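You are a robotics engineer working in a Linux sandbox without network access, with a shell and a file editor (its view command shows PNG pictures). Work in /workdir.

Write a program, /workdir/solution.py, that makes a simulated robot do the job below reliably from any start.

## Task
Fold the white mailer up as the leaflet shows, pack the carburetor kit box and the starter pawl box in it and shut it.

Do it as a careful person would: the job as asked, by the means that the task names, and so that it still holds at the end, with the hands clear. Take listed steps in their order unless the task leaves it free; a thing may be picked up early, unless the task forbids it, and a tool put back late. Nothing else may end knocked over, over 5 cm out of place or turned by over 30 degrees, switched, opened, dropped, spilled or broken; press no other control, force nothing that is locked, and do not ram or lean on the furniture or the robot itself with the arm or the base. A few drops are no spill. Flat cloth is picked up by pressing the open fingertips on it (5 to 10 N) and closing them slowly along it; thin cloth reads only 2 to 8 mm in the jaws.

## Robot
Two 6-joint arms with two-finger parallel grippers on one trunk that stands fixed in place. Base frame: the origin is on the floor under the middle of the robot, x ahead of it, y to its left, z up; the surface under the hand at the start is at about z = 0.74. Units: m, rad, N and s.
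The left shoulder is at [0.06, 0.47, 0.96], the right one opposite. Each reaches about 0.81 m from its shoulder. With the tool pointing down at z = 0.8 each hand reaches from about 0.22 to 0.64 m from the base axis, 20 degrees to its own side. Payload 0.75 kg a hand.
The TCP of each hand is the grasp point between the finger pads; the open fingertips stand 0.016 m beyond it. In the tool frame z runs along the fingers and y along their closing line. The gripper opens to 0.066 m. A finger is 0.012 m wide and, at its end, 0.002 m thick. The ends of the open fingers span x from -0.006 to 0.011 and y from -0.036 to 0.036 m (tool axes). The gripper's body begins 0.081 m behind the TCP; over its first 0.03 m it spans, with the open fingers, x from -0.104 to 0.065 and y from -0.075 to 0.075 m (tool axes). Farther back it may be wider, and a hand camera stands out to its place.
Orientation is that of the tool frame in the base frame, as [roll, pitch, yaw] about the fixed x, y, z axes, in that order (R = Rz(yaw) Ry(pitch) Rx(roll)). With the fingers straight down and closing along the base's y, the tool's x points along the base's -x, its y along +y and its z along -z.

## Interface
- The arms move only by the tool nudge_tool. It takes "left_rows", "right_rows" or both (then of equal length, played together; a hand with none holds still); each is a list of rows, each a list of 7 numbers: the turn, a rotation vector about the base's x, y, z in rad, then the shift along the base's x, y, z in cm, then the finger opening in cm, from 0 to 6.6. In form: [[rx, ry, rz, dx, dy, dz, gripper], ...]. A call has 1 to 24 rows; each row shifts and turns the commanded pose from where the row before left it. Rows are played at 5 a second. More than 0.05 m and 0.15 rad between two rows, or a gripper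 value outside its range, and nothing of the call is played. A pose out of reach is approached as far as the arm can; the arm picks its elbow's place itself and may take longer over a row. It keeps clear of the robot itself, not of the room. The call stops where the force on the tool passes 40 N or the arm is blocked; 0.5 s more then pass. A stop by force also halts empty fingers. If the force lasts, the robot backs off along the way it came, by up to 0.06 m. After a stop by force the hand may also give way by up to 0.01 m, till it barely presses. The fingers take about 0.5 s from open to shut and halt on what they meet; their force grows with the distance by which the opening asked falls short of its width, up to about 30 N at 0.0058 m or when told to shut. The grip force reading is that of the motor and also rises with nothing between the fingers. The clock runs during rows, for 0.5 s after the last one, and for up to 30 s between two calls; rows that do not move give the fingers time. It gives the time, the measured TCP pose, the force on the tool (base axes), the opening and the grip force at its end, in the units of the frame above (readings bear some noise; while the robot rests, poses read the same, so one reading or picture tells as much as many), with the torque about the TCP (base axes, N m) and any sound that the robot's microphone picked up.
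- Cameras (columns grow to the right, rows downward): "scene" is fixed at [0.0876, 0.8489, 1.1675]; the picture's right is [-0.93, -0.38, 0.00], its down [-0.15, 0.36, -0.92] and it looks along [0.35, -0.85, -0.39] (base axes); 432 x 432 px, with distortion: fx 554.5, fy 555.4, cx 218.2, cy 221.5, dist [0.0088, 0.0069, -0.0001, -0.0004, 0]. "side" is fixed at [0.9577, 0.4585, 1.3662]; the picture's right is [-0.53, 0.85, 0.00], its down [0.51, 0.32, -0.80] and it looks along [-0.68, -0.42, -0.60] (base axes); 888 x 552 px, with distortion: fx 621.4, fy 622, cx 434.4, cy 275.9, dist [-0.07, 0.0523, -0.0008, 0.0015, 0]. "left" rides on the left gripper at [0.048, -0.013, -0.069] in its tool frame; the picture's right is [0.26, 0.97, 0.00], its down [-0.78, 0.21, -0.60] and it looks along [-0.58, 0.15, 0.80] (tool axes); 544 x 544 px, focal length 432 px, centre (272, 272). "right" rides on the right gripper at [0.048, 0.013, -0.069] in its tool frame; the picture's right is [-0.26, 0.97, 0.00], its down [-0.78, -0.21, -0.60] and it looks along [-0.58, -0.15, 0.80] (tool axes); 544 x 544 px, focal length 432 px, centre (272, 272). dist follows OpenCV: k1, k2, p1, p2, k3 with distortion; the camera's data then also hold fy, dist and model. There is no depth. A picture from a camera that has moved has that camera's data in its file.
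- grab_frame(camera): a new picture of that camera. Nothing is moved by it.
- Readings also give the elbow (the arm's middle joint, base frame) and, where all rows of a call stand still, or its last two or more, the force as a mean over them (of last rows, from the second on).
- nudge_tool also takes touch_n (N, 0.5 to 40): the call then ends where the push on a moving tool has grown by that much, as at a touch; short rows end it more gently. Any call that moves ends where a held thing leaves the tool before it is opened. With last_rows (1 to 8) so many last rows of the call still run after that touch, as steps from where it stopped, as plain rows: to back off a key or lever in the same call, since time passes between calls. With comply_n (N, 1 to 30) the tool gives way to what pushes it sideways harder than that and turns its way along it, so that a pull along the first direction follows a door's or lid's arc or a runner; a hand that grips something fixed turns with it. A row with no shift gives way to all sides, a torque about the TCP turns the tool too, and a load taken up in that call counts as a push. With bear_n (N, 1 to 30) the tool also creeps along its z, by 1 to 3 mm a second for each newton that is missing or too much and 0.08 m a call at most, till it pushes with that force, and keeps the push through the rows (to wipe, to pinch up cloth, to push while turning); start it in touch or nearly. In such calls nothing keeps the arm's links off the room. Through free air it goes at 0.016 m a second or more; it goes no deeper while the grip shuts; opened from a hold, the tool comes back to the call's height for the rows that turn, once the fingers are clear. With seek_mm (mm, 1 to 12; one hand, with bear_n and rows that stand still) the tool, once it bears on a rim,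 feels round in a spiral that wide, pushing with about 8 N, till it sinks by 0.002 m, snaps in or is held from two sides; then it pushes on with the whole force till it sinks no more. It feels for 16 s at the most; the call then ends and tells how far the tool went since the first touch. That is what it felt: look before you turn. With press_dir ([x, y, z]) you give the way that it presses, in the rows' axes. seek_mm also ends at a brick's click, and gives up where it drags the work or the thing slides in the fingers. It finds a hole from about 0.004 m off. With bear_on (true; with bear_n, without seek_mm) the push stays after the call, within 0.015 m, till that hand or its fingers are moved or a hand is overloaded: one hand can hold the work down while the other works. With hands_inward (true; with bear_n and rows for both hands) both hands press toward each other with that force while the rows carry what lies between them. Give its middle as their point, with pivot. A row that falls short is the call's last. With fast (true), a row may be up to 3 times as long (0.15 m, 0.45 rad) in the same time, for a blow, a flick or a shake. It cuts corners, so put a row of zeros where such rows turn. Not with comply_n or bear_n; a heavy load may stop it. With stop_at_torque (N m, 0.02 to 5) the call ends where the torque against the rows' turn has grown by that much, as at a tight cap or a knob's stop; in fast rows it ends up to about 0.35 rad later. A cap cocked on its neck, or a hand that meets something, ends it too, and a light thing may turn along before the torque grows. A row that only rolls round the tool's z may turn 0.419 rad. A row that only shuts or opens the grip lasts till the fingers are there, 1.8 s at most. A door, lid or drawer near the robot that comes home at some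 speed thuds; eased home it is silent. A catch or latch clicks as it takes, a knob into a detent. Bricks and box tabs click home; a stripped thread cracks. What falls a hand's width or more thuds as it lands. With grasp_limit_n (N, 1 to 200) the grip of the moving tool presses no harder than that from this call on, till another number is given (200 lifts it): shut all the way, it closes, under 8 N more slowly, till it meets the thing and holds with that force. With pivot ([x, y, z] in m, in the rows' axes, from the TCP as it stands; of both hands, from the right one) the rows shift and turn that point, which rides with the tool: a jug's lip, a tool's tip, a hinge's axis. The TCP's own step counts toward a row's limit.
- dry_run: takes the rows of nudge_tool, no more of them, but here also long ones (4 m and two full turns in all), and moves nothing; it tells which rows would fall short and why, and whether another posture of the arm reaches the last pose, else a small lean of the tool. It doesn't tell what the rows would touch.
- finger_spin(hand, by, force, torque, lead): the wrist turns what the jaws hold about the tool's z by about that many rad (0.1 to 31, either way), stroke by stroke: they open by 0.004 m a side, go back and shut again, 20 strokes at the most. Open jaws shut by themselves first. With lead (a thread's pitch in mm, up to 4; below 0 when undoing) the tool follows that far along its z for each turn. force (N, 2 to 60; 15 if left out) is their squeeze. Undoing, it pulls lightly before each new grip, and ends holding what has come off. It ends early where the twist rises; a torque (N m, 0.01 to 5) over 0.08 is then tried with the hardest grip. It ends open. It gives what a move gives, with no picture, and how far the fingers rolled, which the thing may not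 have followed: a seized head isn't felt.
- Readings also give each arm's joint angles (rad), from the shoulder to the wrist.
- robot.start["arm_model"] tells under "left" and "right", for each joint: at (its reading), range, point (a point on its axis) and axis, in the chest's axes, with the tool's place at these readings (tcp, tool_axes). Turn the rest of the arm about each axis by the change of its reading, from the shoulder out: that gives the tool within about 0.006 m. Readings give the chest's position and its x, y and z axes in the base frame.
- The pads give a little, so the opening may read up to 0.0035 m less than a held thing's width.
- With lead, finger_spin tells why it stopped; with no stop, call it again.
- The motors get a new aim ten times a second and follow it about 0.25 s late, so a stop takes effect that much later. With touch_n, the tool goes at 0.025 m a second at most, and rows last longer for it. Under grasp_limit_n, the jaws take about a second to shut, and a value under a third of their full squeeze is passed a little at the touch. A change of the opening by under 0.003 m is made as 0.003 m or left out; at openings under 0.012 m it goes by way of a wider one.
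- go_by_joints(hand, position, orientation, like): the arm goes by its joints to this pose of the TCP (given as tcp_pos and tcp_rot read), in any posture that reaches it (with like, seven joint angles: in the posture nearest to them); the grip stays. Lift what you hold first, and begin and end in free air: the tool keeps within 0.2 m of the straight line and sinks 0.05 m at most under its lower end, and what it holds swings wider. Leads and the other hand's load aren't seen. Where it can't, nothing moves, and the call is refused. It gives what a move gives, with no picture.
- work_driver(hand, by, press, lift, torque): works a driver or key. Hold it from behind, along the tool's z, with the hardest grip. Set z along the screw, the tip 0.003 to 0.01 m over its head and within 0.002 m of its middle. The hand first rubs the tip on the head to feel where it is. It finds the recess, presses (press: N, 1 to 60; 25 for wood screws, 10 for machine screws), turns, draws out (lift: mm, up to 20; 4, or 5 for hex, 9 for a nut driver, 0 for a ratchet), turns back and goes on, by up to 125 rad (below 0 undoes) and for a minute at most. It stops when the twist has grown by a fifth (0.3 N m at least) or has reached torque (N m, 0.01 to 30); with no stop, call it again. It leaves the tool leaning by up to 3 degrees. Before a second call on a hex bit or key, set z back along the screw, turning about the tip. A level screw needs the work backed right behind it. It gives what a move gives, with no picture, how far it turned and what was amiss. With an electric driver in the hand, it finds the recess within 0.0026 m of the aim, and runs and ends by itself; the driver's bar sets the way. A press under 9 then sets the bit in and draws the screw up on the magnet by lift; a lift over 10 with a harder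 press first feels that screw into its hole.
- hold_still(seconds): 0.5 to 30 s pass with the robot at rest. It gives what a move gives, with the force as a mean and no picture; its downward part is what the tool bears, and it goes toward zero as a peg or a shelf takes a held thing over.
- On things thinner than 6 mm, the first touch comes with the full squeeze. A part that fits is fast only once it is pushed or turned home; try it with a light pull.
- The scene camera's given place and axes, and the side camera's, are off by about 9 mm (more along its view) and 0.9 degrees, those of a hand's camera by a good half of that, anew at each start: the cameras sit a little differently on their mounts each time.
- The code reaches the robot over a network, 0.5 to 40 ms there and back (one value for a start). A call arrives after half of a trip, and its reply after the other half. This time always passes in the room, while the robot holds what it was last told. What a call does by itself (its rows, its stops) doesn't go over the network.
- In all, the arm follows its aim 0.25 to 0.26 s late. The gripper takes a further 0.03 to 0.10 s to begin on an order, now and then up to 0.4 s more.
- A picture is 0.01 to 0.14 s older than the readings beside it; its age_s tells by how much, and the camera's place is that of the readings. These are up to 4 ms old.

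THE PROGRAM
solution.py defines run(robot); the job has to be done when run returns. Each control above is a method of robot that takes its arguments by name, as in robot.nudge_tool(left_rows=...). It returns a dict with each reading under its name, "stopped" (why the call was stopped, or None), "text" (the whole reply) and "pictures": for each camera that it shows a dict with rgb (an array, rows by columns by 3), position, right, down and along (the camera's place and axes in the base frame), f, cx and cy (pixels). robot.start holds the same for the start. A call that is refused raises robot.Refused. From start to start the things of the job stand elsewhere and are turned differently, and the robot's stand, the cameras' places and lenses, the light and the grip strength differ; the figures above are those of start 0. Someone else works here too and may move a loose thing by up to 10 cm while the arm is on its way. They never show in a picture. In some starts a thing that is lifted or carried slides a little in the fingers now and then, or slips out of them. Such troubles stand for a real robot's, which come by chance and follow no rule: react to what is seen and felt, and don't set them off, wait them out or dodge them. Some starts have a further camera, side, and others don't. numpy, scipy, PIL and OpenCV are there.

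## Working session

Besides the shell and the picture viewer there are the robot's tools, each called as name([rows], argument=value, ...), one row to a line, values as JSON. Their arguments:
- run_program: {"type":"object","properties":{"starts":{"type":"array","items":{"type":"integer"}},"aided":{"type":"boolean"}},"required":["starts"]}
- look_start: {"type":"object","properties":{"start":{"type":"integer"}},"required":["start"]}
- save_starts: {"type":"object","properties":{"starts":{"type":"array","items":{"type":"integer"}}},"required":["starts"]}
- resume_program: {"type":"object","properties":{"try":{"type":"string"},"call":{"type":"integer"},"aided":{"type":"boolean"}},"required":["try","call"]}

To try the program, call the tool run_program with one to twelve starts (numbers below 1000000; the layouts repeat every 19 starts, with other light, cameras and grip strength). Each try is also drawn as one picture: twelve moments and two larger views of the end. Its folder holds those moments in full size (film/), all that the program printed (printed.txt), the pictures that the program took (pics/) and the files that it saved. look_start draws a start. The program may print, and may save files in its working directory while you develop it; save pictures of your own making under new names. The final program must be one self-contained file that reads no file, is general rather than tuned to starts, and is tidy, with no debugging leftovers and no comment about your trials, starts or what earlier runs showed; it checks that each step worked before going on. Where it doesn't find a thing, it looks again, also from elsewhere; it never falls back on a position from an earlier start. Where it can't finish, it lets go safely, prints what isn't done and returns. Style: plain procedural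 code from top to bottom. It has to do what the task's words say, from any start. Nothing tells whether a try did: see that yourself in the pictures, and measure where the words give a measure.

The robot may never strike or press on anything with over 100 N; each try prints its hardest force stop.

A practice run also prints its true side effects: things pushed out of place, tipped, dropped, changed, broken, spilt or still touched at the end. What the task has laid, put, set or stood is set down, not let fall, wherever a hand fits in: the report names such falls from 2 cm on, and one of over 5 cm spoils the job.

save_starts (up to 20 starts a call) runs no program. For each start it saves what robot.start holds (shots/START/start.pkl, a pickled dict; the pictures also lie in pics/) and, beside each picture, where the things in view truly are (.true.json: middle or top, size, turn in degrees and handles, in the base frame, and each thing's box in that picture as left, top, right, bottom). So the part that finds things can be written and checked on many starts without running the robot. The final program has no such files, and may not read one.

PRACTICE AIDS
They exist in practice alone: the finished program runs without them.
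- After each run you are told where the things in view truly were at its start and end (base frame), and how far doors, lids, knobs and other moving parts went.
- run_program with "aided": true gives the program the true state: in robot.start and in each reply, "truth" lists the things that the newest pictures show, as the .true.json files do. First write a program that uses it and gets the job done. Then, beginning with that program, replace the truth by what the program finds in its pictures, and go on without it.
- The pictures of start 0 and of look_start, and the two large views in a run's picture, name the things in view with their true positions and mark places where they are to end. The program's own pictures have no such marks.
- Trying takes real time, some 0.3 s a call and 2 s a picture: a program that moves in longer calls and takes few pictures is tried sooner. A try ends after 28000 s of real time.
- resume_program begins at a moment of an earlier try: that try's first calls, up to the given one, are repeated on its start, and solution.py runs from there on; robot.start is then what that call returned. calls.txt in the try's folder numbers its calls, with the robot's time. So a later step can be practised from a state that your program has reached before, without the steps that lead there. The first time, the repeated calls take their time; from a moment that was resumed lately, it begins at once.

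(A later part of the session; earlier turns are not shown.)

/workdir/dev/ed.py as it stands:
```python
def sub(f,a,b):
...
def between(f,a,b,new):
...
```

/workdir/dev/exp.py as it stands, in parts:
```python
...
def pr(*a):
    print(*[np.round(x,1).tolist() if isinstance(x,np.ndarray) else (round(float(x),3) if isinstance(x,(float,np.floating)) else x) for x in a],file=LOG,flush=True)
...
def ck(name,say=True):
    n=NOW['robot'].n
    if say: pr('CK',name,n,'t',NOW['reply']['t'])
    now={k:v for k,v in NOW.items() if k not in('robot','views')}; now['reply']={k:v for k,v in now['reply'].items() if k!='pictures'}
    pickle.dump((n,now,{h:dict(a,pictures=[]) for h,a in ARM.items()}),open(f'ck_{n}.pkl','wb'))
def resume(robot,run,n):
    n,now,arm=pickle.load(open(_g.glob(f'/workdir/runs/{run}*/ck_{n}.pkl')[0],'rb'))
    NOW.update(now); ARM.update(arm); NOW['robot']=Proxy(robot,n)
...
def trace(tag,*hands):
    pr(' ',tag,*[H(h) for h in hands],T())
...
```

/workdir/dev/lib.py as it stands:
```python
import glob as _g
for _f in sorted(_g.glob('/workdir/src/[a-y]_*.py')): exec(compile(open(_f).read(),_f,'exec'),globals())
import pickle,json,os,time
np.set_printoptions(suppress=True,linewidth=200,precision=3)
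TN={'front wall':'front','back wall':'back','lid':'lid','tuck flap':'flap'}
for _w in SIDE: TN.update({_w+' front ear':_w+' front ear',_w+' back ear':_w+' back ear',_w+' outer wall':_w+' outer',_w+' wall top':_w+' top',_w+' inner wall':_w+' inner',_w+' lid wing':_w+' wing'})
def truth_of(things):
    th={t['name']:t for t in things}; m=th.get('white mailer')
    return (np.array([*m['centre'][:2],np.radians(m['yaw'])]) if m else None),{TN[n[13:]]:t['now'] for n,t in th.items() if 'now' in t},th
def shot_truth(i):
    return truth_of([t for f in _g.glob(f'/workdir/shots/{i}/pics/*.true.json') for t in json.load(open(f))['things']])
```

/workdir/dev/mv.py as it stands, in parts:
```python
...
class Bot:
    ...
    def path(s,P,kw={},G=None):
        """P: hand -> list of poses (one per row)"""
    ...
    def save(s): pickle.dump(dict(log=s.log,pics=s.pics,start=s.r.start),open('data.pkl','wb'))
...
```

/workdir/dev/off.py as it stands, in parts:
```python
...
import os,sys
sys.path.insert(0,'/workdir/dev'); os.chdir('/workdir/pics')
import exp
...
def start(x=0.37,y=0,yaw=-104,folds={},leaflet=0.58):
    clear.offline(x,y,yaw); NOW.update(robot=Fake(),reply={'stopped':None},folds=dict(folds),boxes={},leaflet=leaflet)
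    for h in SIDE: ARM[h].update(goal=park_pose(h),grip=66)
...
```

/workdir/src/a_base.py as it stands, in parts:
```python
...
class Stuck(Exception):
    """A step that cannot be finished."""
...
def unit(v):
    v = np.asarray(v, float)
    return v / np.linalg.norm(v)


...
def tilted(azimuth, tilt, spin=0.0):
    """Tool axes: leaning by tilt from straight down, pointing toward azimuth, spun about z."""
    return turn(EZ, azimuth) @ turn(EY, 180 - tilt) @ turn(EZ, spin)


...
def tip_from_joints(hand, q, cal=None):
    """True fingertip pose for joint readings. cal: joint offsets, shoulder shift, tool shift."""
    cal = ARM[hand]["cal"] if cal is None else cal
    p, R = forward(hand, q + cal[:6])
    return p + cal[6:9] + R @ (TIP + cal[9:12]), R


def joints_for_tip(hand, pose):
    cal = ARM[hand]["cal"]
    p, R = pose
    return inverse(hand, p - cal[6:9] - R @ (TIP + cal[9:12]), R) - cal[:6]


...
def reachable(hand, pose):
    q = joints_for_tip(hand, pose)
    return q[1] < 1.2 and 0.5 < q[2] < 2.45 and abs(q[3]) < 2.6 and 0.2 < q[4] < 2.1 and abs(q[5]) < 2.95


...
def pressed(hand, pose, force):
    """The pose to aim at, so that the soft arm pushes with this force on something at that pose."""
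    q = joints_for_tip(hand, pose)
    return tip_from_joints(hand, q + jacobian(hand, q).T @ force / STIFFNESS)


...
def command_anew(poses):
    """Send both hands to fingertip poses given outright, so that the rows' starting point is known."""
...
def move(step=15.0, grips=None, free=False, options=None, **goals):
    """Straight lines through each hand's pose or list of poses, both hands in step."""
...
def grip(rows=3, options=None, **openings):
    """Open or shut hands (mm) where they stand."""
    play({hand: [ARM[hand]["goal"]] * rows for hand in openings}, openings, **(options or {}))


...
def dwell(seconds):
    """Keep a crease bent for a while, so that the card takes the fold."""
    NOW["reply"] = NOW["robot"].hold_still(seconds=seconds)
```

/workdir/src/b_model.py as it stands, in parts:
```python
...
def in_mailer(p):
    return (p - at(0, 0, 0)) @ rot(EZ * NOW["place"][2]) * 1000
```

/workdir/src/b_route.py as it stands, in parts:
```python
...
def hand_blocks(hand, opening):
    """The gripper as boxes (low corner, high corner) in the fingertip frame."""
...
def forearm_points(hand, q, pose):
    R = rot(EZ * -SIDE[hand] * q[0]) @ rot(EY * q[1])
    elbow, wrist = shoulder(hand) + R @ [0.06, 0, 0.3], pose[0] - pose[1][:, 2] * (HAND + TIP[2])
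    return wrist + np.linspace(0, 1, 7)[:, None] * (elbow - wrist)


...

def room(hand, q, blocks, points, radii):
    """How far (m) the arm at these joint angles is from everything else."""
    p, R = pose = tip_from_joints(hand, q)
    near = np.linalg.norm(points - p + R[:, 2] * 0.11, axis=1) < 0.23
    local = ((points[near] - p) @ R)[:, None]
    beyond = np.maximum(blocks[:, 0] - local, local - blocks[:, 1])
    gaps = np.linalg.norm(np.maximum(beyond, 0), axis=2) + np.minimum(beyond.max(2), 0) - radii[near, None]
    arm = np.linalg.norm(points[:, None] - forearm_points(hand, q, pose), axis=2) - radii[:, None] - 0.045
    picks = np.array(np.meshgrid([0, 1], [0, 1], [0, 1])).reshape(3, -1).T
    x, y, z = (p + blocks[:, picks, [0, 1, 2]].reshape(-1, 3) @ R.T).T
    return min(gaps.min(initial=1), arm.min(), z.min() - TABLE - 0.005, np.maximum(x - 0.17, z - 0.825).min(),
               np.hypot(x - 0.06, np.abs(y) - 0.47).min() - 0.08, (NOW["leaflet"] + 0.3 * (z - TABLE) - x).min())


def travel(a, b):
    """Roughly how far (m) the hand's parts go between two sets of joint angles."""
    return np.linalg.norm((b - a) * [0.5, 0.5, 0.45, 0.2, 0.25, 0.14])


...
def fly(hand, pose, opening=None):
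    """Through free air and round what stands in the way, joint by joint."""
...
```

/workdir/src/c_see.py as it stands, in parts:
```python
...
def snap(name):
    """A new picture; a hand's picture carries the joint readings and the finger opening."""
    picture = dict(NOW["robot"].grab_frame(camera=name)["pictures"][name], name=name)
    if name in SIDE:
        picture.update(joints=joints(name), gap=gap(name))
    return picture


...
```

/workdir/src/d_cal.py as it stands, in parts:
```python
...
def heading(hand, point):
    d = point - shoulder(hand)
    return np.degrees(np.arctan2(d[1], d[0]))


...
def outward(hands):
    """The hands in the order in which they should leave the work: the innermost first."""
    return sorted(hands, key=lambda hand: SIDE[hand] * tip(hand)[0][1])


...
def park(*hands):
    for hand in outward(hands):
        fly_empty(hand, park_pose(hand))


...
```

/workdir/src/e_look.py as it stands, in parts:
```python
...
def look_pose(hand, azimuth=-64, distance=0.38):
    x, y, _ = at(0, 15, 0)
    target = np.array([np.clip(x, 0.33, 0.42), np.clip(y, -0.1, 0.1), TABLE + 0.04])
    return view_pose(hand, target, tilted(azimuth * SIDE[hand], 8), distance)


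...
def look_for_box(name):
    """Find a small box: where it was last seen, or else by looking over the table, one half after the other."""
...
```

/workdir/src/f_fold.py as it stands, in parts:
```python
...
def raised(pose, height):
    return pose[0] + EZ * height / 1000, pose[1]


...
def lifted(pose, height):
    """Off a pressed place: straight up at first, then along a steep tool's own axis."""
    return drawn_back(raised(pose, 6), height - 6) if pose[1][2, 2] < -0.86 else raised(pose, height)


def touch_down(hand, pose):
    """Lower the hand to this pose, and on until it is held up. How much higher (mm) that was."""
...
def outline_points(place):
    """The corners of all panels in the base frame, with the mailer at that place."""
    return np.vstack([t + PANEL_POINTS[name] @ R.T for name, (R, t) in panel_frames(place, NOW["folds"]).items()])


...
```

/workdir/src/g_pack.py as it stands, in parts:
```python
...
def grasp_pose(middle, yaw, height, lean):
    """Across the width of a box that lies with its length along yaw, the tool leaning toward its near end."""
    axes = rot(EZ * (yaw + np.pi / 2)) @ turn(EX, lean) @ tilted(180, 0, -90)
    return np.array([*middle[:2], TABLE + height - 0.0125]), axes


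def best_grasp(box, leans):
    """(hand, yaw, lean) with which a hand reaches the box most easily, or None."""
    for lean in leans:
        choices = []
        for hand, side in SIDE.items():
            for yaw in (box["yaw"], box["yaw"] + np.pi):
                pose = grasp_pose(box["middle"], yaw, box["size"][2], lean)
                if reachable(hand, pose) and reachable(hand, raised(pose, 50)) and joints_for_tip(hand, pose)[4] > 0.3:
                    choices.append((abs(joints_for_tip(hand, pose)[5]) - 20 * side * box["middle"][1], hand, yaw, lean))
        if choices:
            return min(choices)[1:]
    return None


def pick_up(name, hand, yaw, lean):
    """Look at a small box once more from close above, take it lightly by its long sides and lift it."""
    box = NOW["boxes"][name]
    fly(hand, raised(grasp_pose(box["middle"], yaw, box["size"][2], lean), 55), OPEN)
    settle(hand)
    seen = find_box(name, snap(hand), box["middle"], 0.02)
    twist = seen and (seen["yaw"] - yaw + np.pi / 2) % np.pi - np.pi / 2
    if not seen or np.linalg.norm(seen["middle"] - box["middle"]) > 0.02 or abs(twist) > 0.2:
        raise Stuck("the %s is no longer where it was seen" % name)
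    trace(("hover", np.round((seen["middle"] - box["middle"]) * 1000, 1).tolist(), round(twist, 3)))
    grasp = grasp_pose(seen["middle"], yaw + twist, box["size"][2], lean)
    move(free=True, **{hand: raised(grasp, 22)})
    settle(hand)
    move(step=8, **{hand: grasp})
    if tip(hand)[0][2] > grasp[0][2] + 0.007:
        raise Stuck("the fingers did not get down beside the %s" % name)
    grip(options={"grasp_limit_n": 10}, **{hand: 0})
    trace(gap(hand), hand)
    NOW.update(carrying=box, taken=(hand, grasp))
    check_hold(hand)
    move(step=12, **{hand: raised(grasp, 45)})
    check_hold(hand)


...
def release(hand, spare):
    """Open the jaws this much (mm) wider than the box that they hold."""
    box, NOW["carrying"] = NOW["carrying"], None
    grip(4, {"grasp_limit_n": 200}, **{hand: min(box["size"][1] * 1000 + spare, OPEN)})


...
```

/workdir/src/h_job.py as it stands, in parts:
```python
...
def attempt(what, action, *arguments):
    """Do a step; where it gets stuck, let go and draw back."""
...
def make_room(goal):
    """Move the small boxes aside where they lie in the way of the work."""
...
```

```bash
cd /workdir; cat > /tmp/e.py <<'E'
from off import *
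start(0.37,0,-105,dict.fromkeys(PANELS,0.0),0.6)
picks = np.array(np.meshgrid([0, 1], [0, 1], [0, 1])).reshape(3, -1).T
for hand,pos,r,op in (('right',[0.2162, -0.2639, 0.8147],[2.646, 0.105, -1.531],0),('left',[0.2614, 0.2883, 0.7706],[3.086, -0.246, 0.883],66)):
    R=Rotation.from_euler('xyz',r).as_matrix(); p=np.array(pos)+R@TIP
    print(hand,np.round(R,2),np.round(p,3))
    for b in hand_blocks(hand,op):
        c=p+b[picks,[0,1,2]]@R.T; k=np.argmin(np.maximum(c[:,0]-.17,c[:,2]-.825)); print(np.round(c[k]*1000), round(np.maximum(c[:,0]-.17,c[:,2]-.825).min()*1000))
E
dev/dp /tmp/e.py; grep -l "REACH" runs/06[0-2]*/log.txt runs/059*/log.txt; grep -h -B2 -A2 "REACH" runs/062*/log.txt runs/059*/log.txt | cut -c1-160 | head -40
```

```text
right [[ 0.04 -0.88 -0.48]
 [-0.99 -0.08  0.07]
 [-0.1   0.47 -0.87]] [ 0.209 -0.266  0.8  ]
[ 185. -305.  913.] 88
[ 231. -337.  882.] 61
[ 229. -238.  917.] 92
[ 233. -308.  918.] 93
[ 202. -258.  805.] 32
[ 208. -257.  801.] 38
[ 203. -254.  821.] 33
[ 216. -252.  814.] 46
[ 203. -249.  839.] 33
[ 225. -246.  827.] 55
[ 206. -243.  859.] 36
[ 235. -241.  843.] 65
left [[ 0.62  0.76  0.2 ]
 [ 0.75 -0.64  0.15]
 [ 0.24  0.05 -0.97]] [0.267 0.293 0.756]
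[175. 311. 833.] 8
[239. 308. 865.] 69
[148. 213. 833.] 8
[189. 269. 857.] 32
[284. 263. 769.] 114
[228. 310. 765.] 58
[278. 256. 783.] 108
[216. 308. 779.] 46
[271. 246. 799.] 101
[202. 305. 794.] 32
[260. 233. 838.] 90
[185. 297. 833.] 15
runs/060_start5/log.txt
runs/061_start5/log.txt
runs/062_start31/log.txt
runs/059_start2/log.txt
runs/059_start4/log.txt
runs/059_start5/log.txt
runs/059_start8/log.txt
  ('STEP', 'slide the blank between the arms')  |d 0 0 1 0 t0
   TIGHT left ['touch_down:36'] 6
REACH left hand out of reach, approached as fa
   TIGHT left ['touch_down:36'] 3
  ('dragged', 1.4) l:(-106,30,1.5) e(7,2,9) F[2,4,5] r:(90,57,2.1) e(-4,21,9) F[10,5,13]  |d 22 -13 1 15 t0
--
  ('STEP', 'fold the back')  |d 0 0 2 0 t0
   TIGHT left ['hold_down:48'] -6
REACH left hand out of reach, approached as fa
  ('in', 11) r:(99,73,4.9) e(11,1,1) F[19,-5,14]  |d 1 0 1 0 t0
  up r:(84,75,38.8) e(4,3,0) F[4,0,-3] RBE=44 |d -1 1 1 1 t0
--
  (3, 9.1) l:(-83,0,5.8) e(10,5,11) F[7,3,6] RO=90 LO=90 LI=100 RI=89 LFE=90 RBE=90 LBE=90 LT=81 RT=90 front=90 back=90 |d 2 2 1 0 t0
  (2, 9.1) l:(-83,0,5.7) e(10,5,10) F[6,4,7] RO=90 LO=90 LI=100 RI=89 LFE=90 RBE=90 LBE=90 LT=81 RT=90 front=90 back=90 |d 2 1 1 0 t0
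REACH left hand out of reach, approached as fa
  top l:(-84,1,72.4) e(10,9,19) F[5,1,20] RO=90 LT=84 RI=89 RBE=90 RT=90 LI=96 LO=90 LFE=90 LBE=90 front=89 back=90 |d 2 1 1 0 t0
  out l:(-85,0,124.4) e(-2,0,2) F[1,-1,-4] RT=90 LT=85 RI=89 RO=90 RBE=90 LI=95 LO=90 LFE=90 LBE=90 |d 4 -0 1 0 t0
--
  (3, 9.5) l:(-82,-3,9.9) e(9,3,11) F[3,0,6] LO=90 LI=100 RO=90 RI=88 LFE=90 RFE=90 RBE=90 LBE=90 LT=81 RT=92 front=90 back=89 |d 5 1 1 1 t0
  (2, 9.5) l:(-82,-3,9.7) e(9,3,11) F[3,1,6] LO=90 LI=100 RO=90 RI=88 LFE=90 RFE=90 RBE=90 LBE=90 LT=81 RT=92 front=90 back=89 |d 5 1 1 1 t0
REACH left hand out of reach, approached as fa
  top l:(-86,-0,70.5) e(8,8,18) F[4,2,18] RO=90 LT=81 RI=88 RFE=89 RBE=90 LI=98 LO=90 RT=92 LFE=90 LBE=90 front=89 |d 5 -0 1 1 t0
  out l:(-87,-2,125.4) e(-4,-2,3) F[0,0,-4] RT=92 LT=81 RFE=89 RI=88 RO=90 RBE=90 LI=98 LO=90 LFE=90 |d 6 -1 1 1 t0
--
  ('STEP', 'fold the back')  |d 0 0 2 0 t0
   TIGHT left ['hold_down:48'] -5
REACH left hand out of reach, approached as fa
  ('in', 11) r:(99,73,4.6) e(11,1,0) F[23,-6,19]  |d 1 1 1 0 t0
  up r:(80,74,40.2) e(-0,2,2) F[1,1,-4] RBE=16 |d -3 2 1 1 t0
--
  ('STEP', 'fold the back') RBE=36 |d -0 -0 1 -1 t0
   TIGHT left ['hold_down:48'] -4
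REACH left hand out of reach, approached as fa
  ('in', 12) r:(95,74,4.8) e(9,2,1) F[12,-5,9] RBE=36 |d -0 -0 1 -1 t0
  up r:(81,71,38.6) e(2,-1,-0) F[2,-1,-4] RBE=52 |d -0 -0 1 -1 t0
--
   JOINTS right ['drag:390'] [0.2, -0.1, 1.3, 0.2] [2.0, -0.1, 1.6, 2.2]
   JOINTS right ['touch_down:31'] [0.2, -0.1, 1.6, 2.2] [0.2, -0.1, 1.6, 2.2]
REACH right hand out of reach, approached as f
   JOINTS right ['touch_down:32'] [0.2, -0.1, 1.6, 2.2] [0.2, -0.1, 1.6, 2.2]
```

```bash
cd /workdir; cp -r src bak/src_065; cat dev/ed.py; grep -n "def set_aside" -A30 src/g_pack.py; grep -n "def pack" -A42 src/g_pack.py; ls runs/062_start19/ | tr '\n' ' '; grep -n "STEP\|LOOK" runs/062_start19/log.txt | cut -c1-110 | tail -22
```

```text
def sub(f,a,b):
    f='/workdir/'+(f if '/' in f else 'src/'+f); s=open(f).read(); assert s.count(a)==1,(f,a,s.count(a)); open(f,'w').write(s.replace(a,b))
def between(f,a,b,new):
    f='/workdir/'+(f if '/' in f else 'src/'+f); s=open(f).read(); assert s.count(a)==1,(f,a,s.count(a)); i=s.index(a); j=s.index(b,i) if b else len(s); open(f,'w').write(s[:i]+new+s[j:])
104:def set_aside(name, area):
105-    """Move a small box to the nearest spot that is clear of the work."""
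106-    box = NOW["boxes"][name]
107-    grasp = best_grasp(box, (17, 32, 2))
108-    if grasp is None:
109-        raise Stuck("the %s is out of reach" % name)
110-    hand, yaw, lean = grasp
111-    side = SIDE[hand]
112-    farthest = max(side * box["middle"][1], 0.29)
113-    others = [other["middle"] for other in NOW["boxes"].values() if other is not box]
114-    taken = np.vstack([outline_points(NOW["place"]), *others])
115-    spots = [dict(box, middle=np.array([x, y * side, box["middle"][2]]), yaw=-side * np.pi / 2)
116-             for x, y in lattice([0.33, 0.2], [min(NOW["leaflet"] - 0.05, 0.55), farthest], 0.012)]
117-    spots = [s for s in spots if reachable(hand, raised(grasp_pose(s["middle"], s["yaw"], box["size"][2], lean), 45))]
118-    if not spots:
119-        raise Stuck("there is no free spot for the %s" % name)
120-    goal = max(spots, key=lambda s: 5 * min(clearance(s, taken), 0.012) + min(clearance(s, area), 0.02)
121-               - 0.02 * np.linalg.norm(s["middle"] - box["middle"]))
122-    park(OTHER[hand])
123-    pick_up(name, hand, yaw, lean)
124-    pose = grasp_pose(goal["middle"], goal["yaw"], box["size"][2], lean)
125-    fly(hand, raised(pose, 45))
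126-    move(step=6, **{hand: raised(pose, -1)})
127-    release(hand, 20)
128-    NOW["boxes"][name] = goal
129-    trace(("aside", goal["middle"], clearance(goal, area)))
130-    move(**{hand: raised(pose, 60)})
131-
132-
133-def lies_inside(box):
134-    return box is not None and np.all(np.abs(in_mailer(box["middle"])[:2]) < [62, 32])
137:def pack(name):
138-    """Lay a small box on the mailer's floor, its length from front to back, and see that it lies there."""
139-    def over_floor(y, height):
140-        return pose_at((x, y, rest + height), turn(EY, -4 * np.sign(x)) @ turn(EX, 17) @ tilted(180, 0, -90))
141-
142-    box = look_for_box(name)
143-    if lies_inside(box):
144-        NOW["packed"].append(name)
145-        return
146-    if best_grasp(box, (17,)) is None:
147-        set_aside(name, outline_points(NOW["place"]))
148-        return
149-    x, rest = SLOTS[name], box["size"][2] * 1000 - 8.5
150-    if any(in_mailer(NOW["boxes"][other]["middle"])[0] * x > 0 for other in NOW["packed"]):
151-        x = -x
152-    hand, yaw, lean = best_grasp(box, (17,))
153-    park(OTHER[hand])
154-    pick_up(name, hand, yaw, lean)
155-    fly(hand, over_floor(-25, 100))
156-    move(free=True, step=10, **{hand: over_floor(1, 80)})
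157-    settle(hand)
158-    check_hold(hand)
159-    y = 2 - in_mailer(at(0, 0, 0) + slide_in_jaws(name, hand, lean))[1]
160-    move(step=10, **{hand: [over_floor(y, 75), over_floor(y, 55), over_floor(y, 8)]})
161-    move(step=3, **{hand: over_floor(y, -1)})
162-    trace(gap(hand), hand)
163-    if in_mailer(tip(hand)[0])[2] > rest + 10:
164-        raise Stuck("the %s did not get down to the mailer's floor" % name)
165-    release(hand, 7)
166-    NOW["boxes"][name] = dict(box, middle=at(x, 2, box["size"][2] * 500 + 3), yaw=NOW["place"][2] + np.pi / 2)
167-    move(step=12, **{hand: [over_floor(y, 30), over_floor(-3, 75)]})
168-    grip(**{hand: OPEN})
169-    seen = find_box(name, snap(hand), NOW["boxes"][name]["middle"], 0.02)
170-    if lies_inside(seen):
171-        NOW["boxes"][name] = seen
172-        NOW["packed"].append(name)
173-        trace(("laid", np.round(in_mailer(seen["middle"]), 1).tolist()))
174-    move(step=12, **{hand: over_floor(-25, 100)})
175-    trace("out", hand)
176-
177-
178-# ---------------------------------------------------------------- the lid
179-
calls.txt ck_110.pkl ck_136.pkl ck_217.pkl ck_244.pkl ck_279.pkl ck_311.pkl ck_341.pkl ck_375.pkl ck_388.pkl ck_418.pkl ck_448.pkl ck_478.pkl ck_508.pkl ck_521.pkl ck_547.pkl ck_592.pkl ck_618.pkl ck_655.pkl ck_686.pkl ck_719.pkl ck_745.pkl ck_773.pkl ck_801.pkl ck_835.pkl film film.png log.txt pics printed.txt rec.pkl solution.py 157:  ('STEP', 'set the mailer straight') RFE=99 LFE=99 RBE=99 LBE=99 front=90 |d -0 0 1 0 t0
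161:LOOK 521 [361, -1, -90] moved [1, -1, 0] front=89 back=90 LFE=98 LBE=99 RFE=99 RBE=100 ERR [0, 1, 0]
162:  ('STEP', 'fold the right outer') LFE=99 RFE=99 front=89 LBE=99 RBE=99 |d -1 0 1 0 t0
178:LOOK 547 [363, -2, -90] moved [2, -1, 0] front=90 back=85 LFE=98 LBE=99 RFE=99 RBE=100 RO=49 RT=35 ERR [1,
179:  ('STEP', 'fold the right outer') RT=31 LFE=99 RFE=99 RO=49 RBE=99 LBE=99 |d 0 1 1 -0 t0
203:LOOK 592 [364, 1, -90] moved [1, 3, 0] front=89 back=89 LFE=98 LBE=98 RFE=90 RBE=90 RO=90 RT=90 RI=90 ERR 
204:  ('STEP', 'fold the left outer') RT=91 LFE=99 RFE=89 RO=90 RI=88 LBE=99 front=89 |d -0 -0 1 0 t0
220:LOOK 618 [363, 4, -90] moved [-1, 3, 0] front=90 back=90 LFE=98 LBE=98 LO=48 LT=37 RFE=90 RBE=90 RO=90 RT=
221:  ('STEP', 'fold the left outer') LT=31 RT=91 LFE=99 RFE=90 LO=50 RO=90 RI=88 |d 1 1 1 1 t0
238:LOOK 655 [363, 2, -90] moved [-1, -1, 0] front=90 back=90 LFE=90 LBE=90 LO=90 LT=90 LI=90 RFE=90 RBE=90 RO
239:  ('STEP', 'pack the carburetor kit box') LT=93 RT=91 LFE=90 RFE=90 LO=90 RO=90 LI=87 RI=88 |d 0 0 1 1 t0
252:LOOK 686 [363, 2, -90] moved [0, 0, 0] front=90 back=90 LFE=90 LBE=90 LO=89 LT=90 LI=90 RFE=90 RBE=90 RO=9
253:  ('STEP', 'pack the starter pawl box') RT=91 LT=93 LFE=90 RFE=90 RO=90 LO=90 RI=88 LI=87 |d 0 0 1 1 t0
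266:LOOK 719 [362, 1, -90] moved [0, -1, 0] front=90 back=90 LFE=90 LBE=90 LO=89 LT=90 LI=90 RFE=90 RBE=90 RO=
267:  ('STEP', 'fold the flap') LT=93 RT=91 LFE=90 LO=90 LI=87 RO=90 RI=88 LBE=90 RFE=90 |d 0 0 1 0 t0
276:LOOK 745 [364, 1, -89] moved [2, 0, 1] front=90 back=90 flap=76 LFE=90 LBE=90 LO=90 LT=90 LI=90 RFE=90 RBE
277:  ('STEP', 'fold the right wing') flap=77 RW=-8 LT=93 RT=91 LFE=90 RFE=90 LO=90 LI=87 RO=90 RI=88 |d 0 -1 
287:LOOK 773 [362, 3, -91] moved [-2, 1, -2] front=90 back=90 flap=77 LFE=90 LBE=90 LO=90 LT=90 LI=90 RFE=90 R
288:  ('STEP', 'fold the left wing') RW=99 flap=77 RT=91 LT=92 LFE=90 RFE=90 RO=90 LO=90 RI=88 LI=87 |d 1 0 1 
298:LOOK 801 [363, 6, -90] moved [1, 3, 2] front=90 back=90 flap=78 LFE=90 LBE=90 LO=89 LT=90 LI=90 LW=99 RFE=
299:  ('STEP', 'fold the lid') LW=99 RW=99 flap=77 LT=92 RT=91 LFE=90 RFE=90 LO=90 LI=87 RO=90 RI=89 |d 1 0 1 
316:LOOK 835 [357, 2, -90] moved [-7, -4, -1] front=89 back=92 lid=90 flap=85 LFE=90 LBE=90 LO=90 LT=90 LI=90 
```

```bash
cd /workdir; cat > /tmp/ed1.py <<'E'
import sys; sys.path.insert(0,'/workdir/dev')
from ed import *
between('b_route.py','def room(hand','def travel','''def clearances(hand, q, blocks, points, radii):
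    """How far (m) the arm at these joint angles is from the points, the table, the robot's body and the leaflet."""
    p, R = pose = tip_from_joints(hand, q)
    near = np.linalg.norm(points - p + R[:, 2] * 0.11, axis=1) < 0.23
    local = ((points[near] - p) @ R)[:, None]
    beyond = np.maximum(blocks[:, 0] - local, local - blocks[:, 1])
    gaps = np.linalg.norm(np.maximum(beyond, 0), axis=2) + np.minimum(beyond.max(2), 0) - radii[near, None]
    arm = np.linalg.norm(points[:, None] - forearm_points(hand, q, pose), axis=2) - radii[:, None] - 0.045
    picks = np.array(np.meshgrid([0, 1], [0, 1], [0, 1])).reshape(3, -1).T
    x, y, z = (p + blocks[:, picks, [0, 1, 2]].reshape(-1, 3) @ R.T).T
    body = np.minimum(np.maximum(x - 0.185, z - 0.83), np.hypot(x - 0.06, np.abs(y) - 0.47) - 0.08)
    return np.array([min(gaps.min(initial=1), arm.min(initial=1)), z.min() - TABLE - 0.005, body.min(),
                     (NOW["leaflet"] + 0.3 * (z - TABLE) - x).min()])


def room(hand, q, blocks, points, radii):
    return clearances(hand, q, blocks, points, radii).min()


''')
between('g_pack.py','def best_grasp','def pick_up','''def gets_down(hand, pose, opening):
    """Whether a hand can come down to this pose by the table, clear of the mailer, the robot and the leaflet."""
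    q, points = joints_for_tip(hand, pose), outline_points(NOW["place"])
    points = points[points[:, 2] > TABLE + 0.008]
    return (reachable(hand, pose) and reachable(hand, raised(pose, 50)) and q[4] > 0.3
            and np.all(clearances(hand, q, hand_blocks(hand, opening), points, np.zeros(len(points)))
                       > [0.002, -0.01, 0.008, -0.015]))


def best_grasp(box, leans):
    """(hand, yaw, lean) with which a hand reaches the box most easily, or None."""
    for lean in leans:
        choices = []
        for hand, side in SIDE.items():
            for yaw in (box["yaw"], box["yaw"] + np.pi):
                pose = grasp_pose(box["middle"], yaw, box["size"][2], lean)
                if gets_down(hand, pose, OPEN):
                    choices.append((abs(joints_for_tip(hand, pose)[5]) - 20 * side * box["middle"][1], hand, yaw, lean))
        if choices:
            return min(choices)[1:]
    return None


''')
sub('g_pack.py','''def set_aside(name, area):
    """Move a small box to the nearest spot that is clear of the work."""
    box = NOW["boxes"][name]
    grasp = best_grasp(box, (17, 32, 2))
    if grasp is None:
        raise Stuck("the %s is out of reach" % name)
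''','''def slide_box(name):
    """Slide a small box under the pressing fingertips, toward the open table on its side."""
    box = NOW["boxes"][name]
    hand = "left" if box["middle"][1] > 0 else "right"
    start = box["middle"] + EZ * box["size"][2] / 2
    way = np.array([0.42, 0.29 * SIDE[hand], start[2]]) - start
    way *= min(1, 0.06 / np.linalg.norm(way))
    choices = (tilted(heading(hand, start) + veer, tilt, spin)
               for tilt in (0, 18, 35) for veer in (180, 0, 90, -90) for spin in (0, 90, -90, 180))
    axes = next((axes for axes in choices if all(gets_down(hand, (p, axes), 0) for p in (start, start + way))), None)
    if axes is None:
        raise Stuck("the %s is out of reach" % name)
    park(OTHER[hand])
    fly(hand, lifted((start, axes), 40), 0)
    start = start + EZ * touch_down(hand, (start, axes)) / 1000
    move(step=6, **{hand: [pressed(hand, (p, axes), -EZ * 5) for p in (start, start + way)]})
    trace("slid", hand)
    box["middle"] = box["middle"] + way
    move(**{hand: [lifted((tip(hand)[0], axes), height) for height in (10, 50)]})


def set_aside(name, area):
    """Move a small box to the nearest spot that is clear of the work, or slide it to where a hand can take it."""
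    box = NOW["boxes"][name]
    grasp = best_grasp(box, (17, 32, 2))
    if grasp is None:
        slide_box(name)
        return
''')
E
python /tmp/ed1.py; cat > /tmp/e.py <<'E'
from off import *
start(0.36,0,-90,dict(dict.fromkeys(PANELS,90.0),lid=0,flap=0,**{'left wing':0,'right wing':0}),0.6)
for x in np.arange(.20,.58,.02):
    s='';t=''
    for y in np.arange(0,.58,.04):
        n=0
        for yaw in np.radians(np.arange(0,180,20)):
            n+=best_grasp(dict(middle=np.array([x,y,.749]),yaw=yaw,size=SIZES['carburetor kit box']),(17,32,2)) is not None
        s+=' %d'%n if n<9 else ' .'
        hand='left'; st=np.array([x,y,.758]); way = np.array([0.42, 0.29 * SIDE[hand], st[2]]) - st; way *= min(1, 0.06 / np.linalg.norm(way))
        ok=next((k for k,tilt in enumerate((0, 18, 35)) for veer in (180, 0, 90, -90) for spin in (0, 90, -90, 180) if all(gets_down(hand, (p, tilted(heading(hand, st) + veer, tilt, spin)), 0) for p in (st, st + way))),'X')
        t+=' %s'%ok
    print('%.2f'%x,s,'   ',t)
E
dev/dp /tmp/e.py; cd dev; timeout 550 ./dp d6.py 2>&1 | grep -v STEP | tail
```

```text
0.20  0 0 0 0 1 1 1 1 1 1 1 0 0 1 1      X X X X X X X X X X X X 2 X X
0.22  1 1 1 1 2 3 3 3 3 3 3 3 3 3 3      1 1 1 1 1 1 1 1 1 1 2 2 2 2 2
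0.24  3 3 3 4 5 5 5 5 5 5 5 5 5 5 5      0 X 0 0 0 0 0 0 1 1 1 2 2 2 1
0.26  3 3 3 6 7 7 7 7 7 6 7 7 7 7 6      X X 0 0 0 0 0 0 1 1 1 1 1 1 1
0.28  3 3 3 7 . . . . . . 8 8 . 8 8      X X 1 0 0 0 0 0 0 1 1 1 1 1 1
0.30  4 4 2 6 . . . . . . . . . . .      X X X 0 0 0 0 0 0 0 1 1 1 1 1
0.32  4 3 2 3 8 8 . . . . . . . . .      X X X 1 0 0 0 0 0 0 0 0 0 0 0
0.34  0 0 2 3 8 8 8 . . . . . . . .      X X X 1 0 0 0 0 0 0 0 0 0 0 0
0.36  0 0 1 2 8 8 . . . . . . . . .      X X X 1 1 0 0 0 0 0 0 0 0 0 0
0.38  1 0 1 2 8 8 . . . . . . . . .      X X X X 1 0 0 0 0 0 0 0 0 0 0
0.40  1 0 0 0 6 . . . . . . . . . .      X X X X 2 0 0 0 0 0 0 0 0 0 0
0.42  0 0 2 5 8 . . . . . . . . . .      X X X 2 2 0 0 0 0 0 0 0 0 0 0
0.44  0 0 2 5 8 8 . . . . . . . . .      X 2 2 1 1 0 0 0 0 0 0 0 0 0 0
0.46  0 0 3 7 8 . . . . . . . . . .      X X 2 1 0 0 0 0 0 0 0 0 0 0 0
0.48  0 1 6 8 . . . . . . . . . . .      X X 1 0 0 0 0 0 0 0 0 0 0 0 0
0.50  2 2 7 . . . . . . . . . . . .      X X 0 0 0 0 0 0 0 0 0 0 0 0 0
0.52  4 3 4 . . . . . . . . . . . .      X 1 1 0 0 0 0 0 0 0 0 0 0 0 0
0.54  4 2 3 8 8 . 8 8 8 . . 8 8 8 .      X 1 1 0 0 0 0 0 0 0 0 0 0 0 0
0.56  2 2 2 4 . . 8 8 8 . . 8 8 8 .      2 1 1 1 0 0 0 0 0 0 0 0 0 0 0
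True rq[1.9 0.0 1.2 -0.1]
True rq[1.7 -0.1 1.3 0.6]
   TIGHT right ['start_wall:104'] 2
   TIGHT right ['sweep:197'] 6
   TIGHT right ['sweep:197'] 5
   TIGHT right ['lock_side:340'] 8
   TIGHT left ['sweep:197'] 6
   TIGHT left ['sweep:197'] 5
   TIGHT left ['lock_side:340'] 8
done
```

```bash
cd /workdir; cat > /tmp/ed1.py <<'E'
import sys; sys.path.insert(0,'/workdir/dev')
from ed import *
between('g_pack.py','''    way = np.array([0.42, 0.29 * SIDE''','''    park(OTHER[hand])
    fly(hand, lifted((start''','''    ways = [unit([0.42, 0.29 * SIDE[hand], start[2]] - start) * 0.06, EY * SIDE[hand] * 0.06]
    choices = ((way, tilted(heading(hand, start) + veer, tilt, spin)) for way in ways
               for tilt in (0, 18, 35) for veer in (180, 0, 90, -90) for spin in (0, 90, -90, 180))
    for way, axes in choices:
        if gets_down(hand, (start, axes), 0) and gets_down(hand, (start + way, axes), 0):
            break
    else:
        raise Stuck("the %s is out of reach" % name)
''')
E
python /tmp/ed1.py; cat > solution.py <<'E'
import sys
sys.path.insert(0,'/workdir/dev')
from exp import *
def run(robot):
    resume(robot,'064_start110',34)
    NOW['reply']=robot.start
    command_anew({h:tip(h) for h in SIDE})
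    name='carburetor kit box'
    box=lib.look_for_box(name); pr(best_grasp(box,(17,32,2)))
    # put it even nearer the platform
    hand,yaw,lean=best_grasp(box,(17,32,2))
    pick_up(name,hand,yaw,lean)
    pose=grasp_pose(np.array([0.258,0.33,0]),yaw,.018,lean)
    fly(hand,raised(pose,45)); move(step=6,**{hand:raised(pose,-1)}); release(hand,20); move(**{hand:raised(pose,60)})
    box['middle'][:2]=[.258,.33]
    lib.look_for_box(name); slide_box(name); lib.look_for_box(name)
    make_room(BLANK_PLACE)
    n2='starter pawl box'; slide_box(n2); lib.look_for_box(n2)
E
```

```text
(no output)
```

resume_program(try="063_start110", call=45, aided=true)

```text
start 110: the program ran to its end; ended at 275 s after 112 calls; force stops 0; side effects: none; picture: runs/067_start110/film.png
truly, at the start (base frame, m): white mailer middle [0.347, -0.027, 0.741], turned -86.0 degrees; carburetor kit box middle [0.329, 0.338, 0.749], turned 42.0 degrees; white mailer inside top [0.351, -0.026, 0.743], turned -86.0 degrees; starter pawl box middle [0.292, -0.367, 0.75], turned -39.0 degrees; white mailer left back ear middle [0.424, 0.087, 0.741], turned to 0.0 degrees (shut 90.0, open 0.0); white mailer left outer wall middle [0.338, 0.096, 0.741], turned to -0.0 degrees (shut 90.0, open 0.0); white mailer left wall top middle [0.335, 0.134, 0.741], turned to -0.0 degrees (shut 90.0, open 0.0); white mailer left inner wall middle [0.333, 0.171, 0.741], turned to -0.0 degrees (shut 90.0, open 0.0); white mailer left lid wing middle [0.509, 0.088, 0.741], turned to 0.0 degrees (shut 90.0, open 0.0); white mailer back wall middle [0.433, -0.02, 0.741], turned to -0.0 degrees (shut 90.0, open 0.0); white mailer left front ear middle [0.255, 0.075, 0.741],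 turned to -0.0 degrees (shut 90.0, open 0.0); white mailer lid middle [0.517, -0.014, 0.741], turned to -0.0 degrees (shut 90.0, open 0.0); white mailer right outer wall middle [0.356, -0.149, 0.741], turned to -0.0 degrees (shut 90.0, open 0.0); white mailer right wall top middle [0.358, -0.187, 0.741], turned to -0.0 degrees (shut 90.0, open 0.0); white mailer front wall middle [0.261, -0.033, 0.741], turned to 0.0 degrees (shut 90.0, open 0.0); white mailer right front ear middle [0.27, -0.14, 0.741], turned to -0.0 degrees (shut 90.0, open 0.0)
truly, at the end (base frame, m): white mailer middle [0.347, -0.027, 0.741], turned -86.0 degrees; carburetor kit box middle [0.45, 0.318, 0.749], turned -89.0 degrees; white mailer inside top [0.351, -0.026, 0.743], turned -86.0 degrees; starter pawl box middle [0.433, -0.311, 0.75], turned 90.0 degrees; white mailer right inner wall middle [0.361, -0.224, 0.741], turned to -0.0 degrees (shut 90.0, open 0.0); white mailer right wall top middle [0.358, -0.187, 0.741], turned to -0.0 degrees (shut 90.0, open 0.0); white mailer right outer wall middle [0.356, -0.149, 0.741], turned to -0.0 degrees (shut 90.0, open 0.0); white mailer right front ear middle [0.27, -0.14, 0.741], turned to -0.0 degrees (shut 90.0, open 0.0); white mailer right back ear middle [0.439, -0.128, 0.741], turned to 0.0 degrees (shut 90.0, open 0.0); white mailer left inner wall middle [0.333, 0.171, 0.741], turned to -0.0 degrees (shut 90.0, open 0.0); white mailer right lid wing middle [0.523, -0.117, 0.741], turned to 0.0 degrees (shut 90.0, open 0.0); white mailer left wall top middle [0.335, 0.134, 0.741], turned to -0.0 degrees (shut 90.0, open 0.0); white mailer front wall middle [0.261, -0.033, 0.741], turned to 0.0 degrees (shut 90.0, open 0.0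); white mailer back wall middle [0.433, -0.02, 0.741], turned to -0.0 degrees (shut 90.0, open 0.0); white mailer left outer wall middle [0.338, 0.096, 0.741], turned to -0.0 degrees (shut 90.0, open 0.0); white mailer left back ear middle [0.424, 0.087, 0.741], turned to 0.0 degrees (shut 90.0, open 0.0)
truly, parts that move: white mailer left back ear turns from 90 (shut) to 0 (open) degrees: 0 at the start, 0 to 0 on the way, 0 at the end; white mailer left outer wall turns from 90 (shut) to 0 (open) degrees: -0 at the start, -0 to -0 on the way, -0 at the end; white mailer left wall top turns from 90 (shut) to 0 (open) degrees: -0 at the start, -0 to -0 on the way, -0 at the end; white mailer left inner wall turns from 90 (shut) to 0 (open) degrees: -0 at the start, -0 to -0 on the way, -0 at the end; white mailer left lid wing turns from 90 (shut) to 0 (open) degrees: 0 at the start, 0 to 0 on the way, 0 at the end; white mailer back wall turns from 90 (shut) to 0 (open) degrees: -0 at the start, -0 to -0 on the way, -0 at the end; white mailer left front ear turns from 90 (shut) to 0 (open) degrees: -0 at the start, -0 to -0 on the way, -0 at the end; white mailer lid turns from 90 (shut) to 0 (open) degrees: -0 at the start, -0 to -0 on the way, -0 at the end
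While trying to set the carburetor kit box aside: the box is not in the jaws.
```

```bash
cd /workdir; grep -v "('box'" runs/067*/log.txt | cut -c1-200 | head -70
```

```text
GBJ left None
GBJ right None
BOX carb [268.1, 293.6, 749.8] 42.301
('left', np.float64(0.7382906602144539), 17)
  ('hover', [-0.6, 1.2, -0.4], np.float64(-0.008))  |d 0 0 1 0 t0
  50.7 l:(-325,-49,5.5) e(2,2,0) F[-2,-3,1]  |d 0 0 1 0 t0
BOX carb [258.5, 330.8, 749.8] 42.794
  slid l:(-344,-3,18.6) e(1,-2,2) F[-3,-6,8]  |d 0 0 1 0 t0
BOX carb [315.4, 315.2, 749.5] 42.701
BOX carb [315.2, 315.0, 749.5] 42.567
  ('STEP', 'set the carburetor kit box aside')  |d 0 0 1 0 t0
  ('hover', [-1.4, 0.6, -0.5], np.float64(0.002))  |d 0 0 1 0 t0
  50.7 l:(-343,-3,5.0) e(1,0,-0) F[0,1,0]  |d 0 0 1 0 t0
STOPPED stopped in row 4 (left hand): the held thing left the tool; the commanded pose is now the measured o
GBJ left None
GBJ right None
  ('STUCK', 'the box is not in the jaws')  |d 0 0 1 0 t0
GBJ left None
GBJ right None
BOX carb [315.7, 312.8, 749.5] 41.822
  ('STEP', 'set the carburetor kit box aside')  |d 0 0 1 0 t0
  ('hover', [-1.0, 1.2, -0.9], np.float64(-0.001))  |d 0 0 1 0 t0
  50.7 l:(-342,-0,5.8) e(1,2,0) F[-1,-3,4]  |d 0 0 1 0 t0
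  ('aside', array([0.446, 0.313, 0.749]), np.float64(0.020270167751894587))  |d 0 0 1 0 t0
BOX carb [444.4, 317.8, 748.9] 90.499
BOX star [285.0, -366.6, 750.7] 140.744
  ('STEP', 'set the starter pawl box aside')  |d 0 0 1 0 t0
  ('hover', [0.0, -0.3, -0.2], np.float64(0.006))  |d 0 0 1 0 t0
  41.0 r:(334,-78,5.9) e(-1,1,-2) F[1,2,3]  |d 0 0 1 0 t0
  ('aside', array([ 0.434, -0.367,  0.751]), np.float64(0.023210526315789477))  |d 0 0 1 0 t0
BOX star [431.3, -368.1, 750.5] 90.269
  slid r:(290,65,19.4) e(3,6,4) F[5,-4,8]  |d 0 0 1 0 t0
BOX star [425.1, -311.8, 750.4] 89.673
```

```bash
cd /workdir; cat > dev/drop.py <<'E'
from exp import *
def dropper(where):
    """where: {name:(x,y,h)}: let the box fall there once"""
    _fly=lib.fly
    def fly2(hand,pose,opening=None):
        name=next((n for n,b in NOW['boxes'].items() if b is NOW['carrying']),None)
        if name in where and in_mailer(pose[0])[2]>80:
            x,y,h=where.pop(name); p=(at(x,y,h),pose[1]); _fly(hand,p); grip(4,{'grasp_limit_n':200},**{hand:66}); dwell(1.5); grip(4,**{hand:0}); pr('DROPPED',name)
            raise Stuck('slip')
        return _fly(hand,pose,opening)
    lib.fly=fly2
def show():
    for h in outward(SIDE): fly(h,look_pose(h),OPEN)
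    for h in SIDE:
        snap(h); th=truth_of(NOW['truth'])[2]
        for n in SIZES:
            if n in th: pr(n,in_mailer(np.array(th[n]['centre'])),th[n]['yaw'],th[n]['tilt'])
E
cat > solution.py <<'E'
import sys
sys.path.insert(0,'/workdir/dev')
from drop import *
def run(robot):
    resume(robot,'062_start19',655)
    dropper({'carburetor kit box':(-78,-20,110),'starter pawl box':(92,-20,110)})
    for n in SLOTS: attempt('pack',pack,n)
    show(); ck('end')
E
```

```text
(no output)
```

resume_program(try="062_start19", call=655, aided=true)

```text
start 19: the program ran to its end; ended at 1268 s after 48 calls; force stops 0; side effects: parcel pawls was dropped, not set down; carburetor kit box was let fall 3 cm into its place; starter pawl box was let fall 10 cm into its place; picture: runs/068_start19/film.png
truly, at the start (base frame, m): white mailer middle [0.302, 0.092, 0.741], turned -75.0 degrees; carburetor kit box middle [0.374, 0.375, 0.749], turned 40.0 degrees; white mailer inside top [0.306, 0.093, 0.743], turned -75.0 degrees; starter pawl box middle [0.335, -0.19, 0.75], turned -77.0 degrees; white mailer left back ear middle [0.356, 0.219, 0.741], turned to 0.0 degrees (shut 90.0, open 0.0); white mailer left inner wall middle [0.25, 0.283, 0.741], turned to -0.0 degrees (shut 90.0, open 0.0); white mailer left wall top middle [0.26, 0.248, 0.741], turned to -0.0 degrees (shut 90.0, open 0.0); white mailer left lid wing middle [0.439, 0.236, 0.741], turned to 0.0 degrees (shut 90.0, open 0.0); white mailer right front ear middle [0.249, -0.034, 0.741], turned to -0.0 degrees (shut 90.0, open 0.0); white mailer left outer wall middle [0.27, 0.211, 0.741], turned to -0.0 degrees (shut 90.0, open 0.0); white mailer right outer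 wall middle [0.335, -0.026, 0.741], turned to -0.0 degrees (shut 90.0, open 0.0); white mailer right wall top middle [0.345, -0.063, 0.741], turned to -0.0 degrees (shut 90.0, open 0.0); white mailer right inner wall middle [0.354, -0.098, 0.741], turned to -0.0 degrees (shut 90.0, open 0.0); white mailer front wall middle [0.22, 0.07, 0.741], turned to 0.0 degrees (shut 90.0, open 0.0); white mailer right back ear middle [0.412, 0.011, 0.741], turned to 0.0 degrees (shut 90.0, open 0.0); white mailer back wall middle [0.386, 0.115, 0.741], turned to -0.0 degrees (shut 90.0, open 0.0)
truly, at the end (base frame, m): white mailer middle [0.367, 0.001, 0.741], turned -90.0 degrees; carburetor kit box middle [0.35, 0.077, 0.82], turned 180.0 degrees; white mailer inside top [0.371, 0.001, 0.743], turned -90.0 degrees; starter pawl box middle [0.344, -0.135, 0.75], turned 7.0 degrees; white mailer right lid wing middle [0.419, -0.102, 0.86], turned to 1.2 degrees (shut 90.0, open 0.0); white mailer left lid wing middle [0.42, 0.103, 0.86], turned to 0.0 degrees (shut 90.0, open 0.0); white mailer left wall top middle [0.368, 0.086, 0.81], turned to 92.7 degrees (shut 90.0, open 0.0); white mailer right wall top middle [0.367, -0.084, 0.81], turned to 91.3 degrees (shut 90.0, open 0.0); white mailer tuck flap middle [0.421, 0.001, 0.941], turned to 0.0 degrees (shut 90.0, open 0.0); white mailer left front ear middle [0.339, 0.086, 0.774], turned to 89.5 degrees (shut 90.0, open 0.0); white mailer right front ear middle [0.338, -0.084, 0.774], turned to 89.5 degrees (shut 90.0, open 0.0); white mailer left outer wall middle [0.368, 0.089, 0.776], turned to 89.6 degrees (shut 90.0, open 0.0); white mailer left inner wall middle [0.368, 0.082, 0.777], turned to 86.7 degrees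 (shut 90.0, open 0.0); white mailer right outer wall middle [0.367, -0.088, 0.776], turned to 89.6 degrees (shut 90.0, open 0.0); white mailer right inner wall middle [0.367, -0.08, 0.777], turned to 88.1 degrees (shut 90.0, open 0.0); white mailer lid middle [0.42, 0.001, 0.86], turned to -0.1 degrees (shut 90.0, open 0.0)
truly, parts that move: white mailer left back ear turns from 90 (shut) to 0 (open) degrees: 0 at the start, -57.6 to 172 on the way, 89.5 at the end; white mailer left inner wall turns from 90 (shut) to 0 (open) degrees: -0 at the start, -0 to 109.7 on the way, 86.7 at the end; white mailer left wall top turns from 90 (shut) to 0 (open) degrees: -0 at the start, -0 to 97.9 on the way, 92.7 at the end; white mailer left lid wing turns from 90 (shut) to 0 (open) degrees: 0 at the start, 0 to 0 on the way, 0 at the end; white mailer right front ear turns from 90 (shut) to 0 (open) degrees: -0 at the start, -50.9 to 172 on the way, 89.5 at the end; white mailer left outer wall turns from 90 (shut) to 0 (open) degrees: -0 at the start, -12.5 to 90.6 on the way, 89.6 at the end; white mailer right outer wall turns from 90 (shut) to 0 (open) degrees: -0 at the start, -5.5 to 90.6 on the way, 89.6 at the end; white mailer right wall top turns from 90 (shut) to 0 (open) degrees: -0 at the start, -0 to 93.8 on the way, 91.3 at the end
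While trying to pack: slip.
While trying to pack: slip.
```

```bash
cd /workdir; grep -v "('box'" runs/068*/log.txt | cut -c1-120 | head -70; cat > dev/last2.py <<'E'
import sys,glob
from PIL import Image
n=int(sys.argv[2]) if len(sys.argv)>2 else 2
fs=[f for f in sorted(glob.glob(f'/workdir/runs/{sys.argv[1]}*/pics/*.png')) if 'left' in f or 'right' in f][-n:]
im=Image.new('RGB',(544*min(n,3),544*((n+2)//3)))
for i,f in enumerate(fs): im.paste(Image.open(f),(i%3*544,i//3*544))
im.save('/tmp/m.png'); print(fs)
E
python dev/last2.py 068
```

```text
  ('STEP', 'pack') LT=93 RT=91 LFE=90 RFE=90 LO=90 RO=90 LI=87 RI=88 |d 0 0 1 1 t0
BOX carb [445.6, 375.9, 749.2] 89.984
  ('hover', [-1.1, -0.1, -0.1], np.float64(0.0)) LBE=90 LO=90 LT=93 LI=87 LFE=90 RT=91 RO=90 RFE=90 RI=88 |d 0 0 1 1 t0
  50.6 l:(-372,85,6.0) e(1,2,1) F[-1,-2,2] LBE=90 LO=90 LI=87 LT=93 LFE=90 RT=91 RO=90 RFE=90 RI=88 |d 0 0 1 1 t0
DROPPED carburetor kit box
  ('STUCK', 'slip') LT=93 LFE=90 LI=87 LO=90 LBE=90 front=90 back=89 RT=91 RI=88 |d 0 0 1 1 t0
GBJ left None
GBJ right None
  ('STEP', 'pack') LT=93 LFE=90 LI=87 LO=90 front=90 LBE=90 back=89 RT=91 |d 0 0 1 1 t0
BOX star [529.1, -245.9, 750.2] 94.488
  ('hover', [-0.3, 0.6, -0.5], np.float64(-0.001)) RBE=90 RT=91 RO=90 RI=88 RFE=90 back=89 LT=93 front=90 |d 0 0 1 1 t0
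  40.7 r:(249,166,4.7) e(1,0,-3) F[1,-3,1] RBE=90 RO=90 RI=88 RT=91 RFE=90 back=89 front=90 LT=93 |d 0 0 1 1 t0
DROPPED starter pawl box
  ('STUCK', 'slip') RT=91 RFE=90 RO=90 RI=88 RBE=90 front=90 back=89 LT=93 LI=87 |d 0 0 1 1 t0
GBJ left None
GBJ right None
carburetor kit box [-74.8, -12.4, 80.0] 180.0 2
starter pawl box [137.2, -19.0, 10.0] 7.0 180
carburetor kit box [-74.8, -12.4, 80.0] 180.0 2
starter pawl box [137.2, -19.0, 10.0] 7.0 180
CK end 703 t 1268.3
['/workdir/runs/068_start19/pics/762_left.png', '/workdir/runs/068_start19/pics/763_right.png']
```

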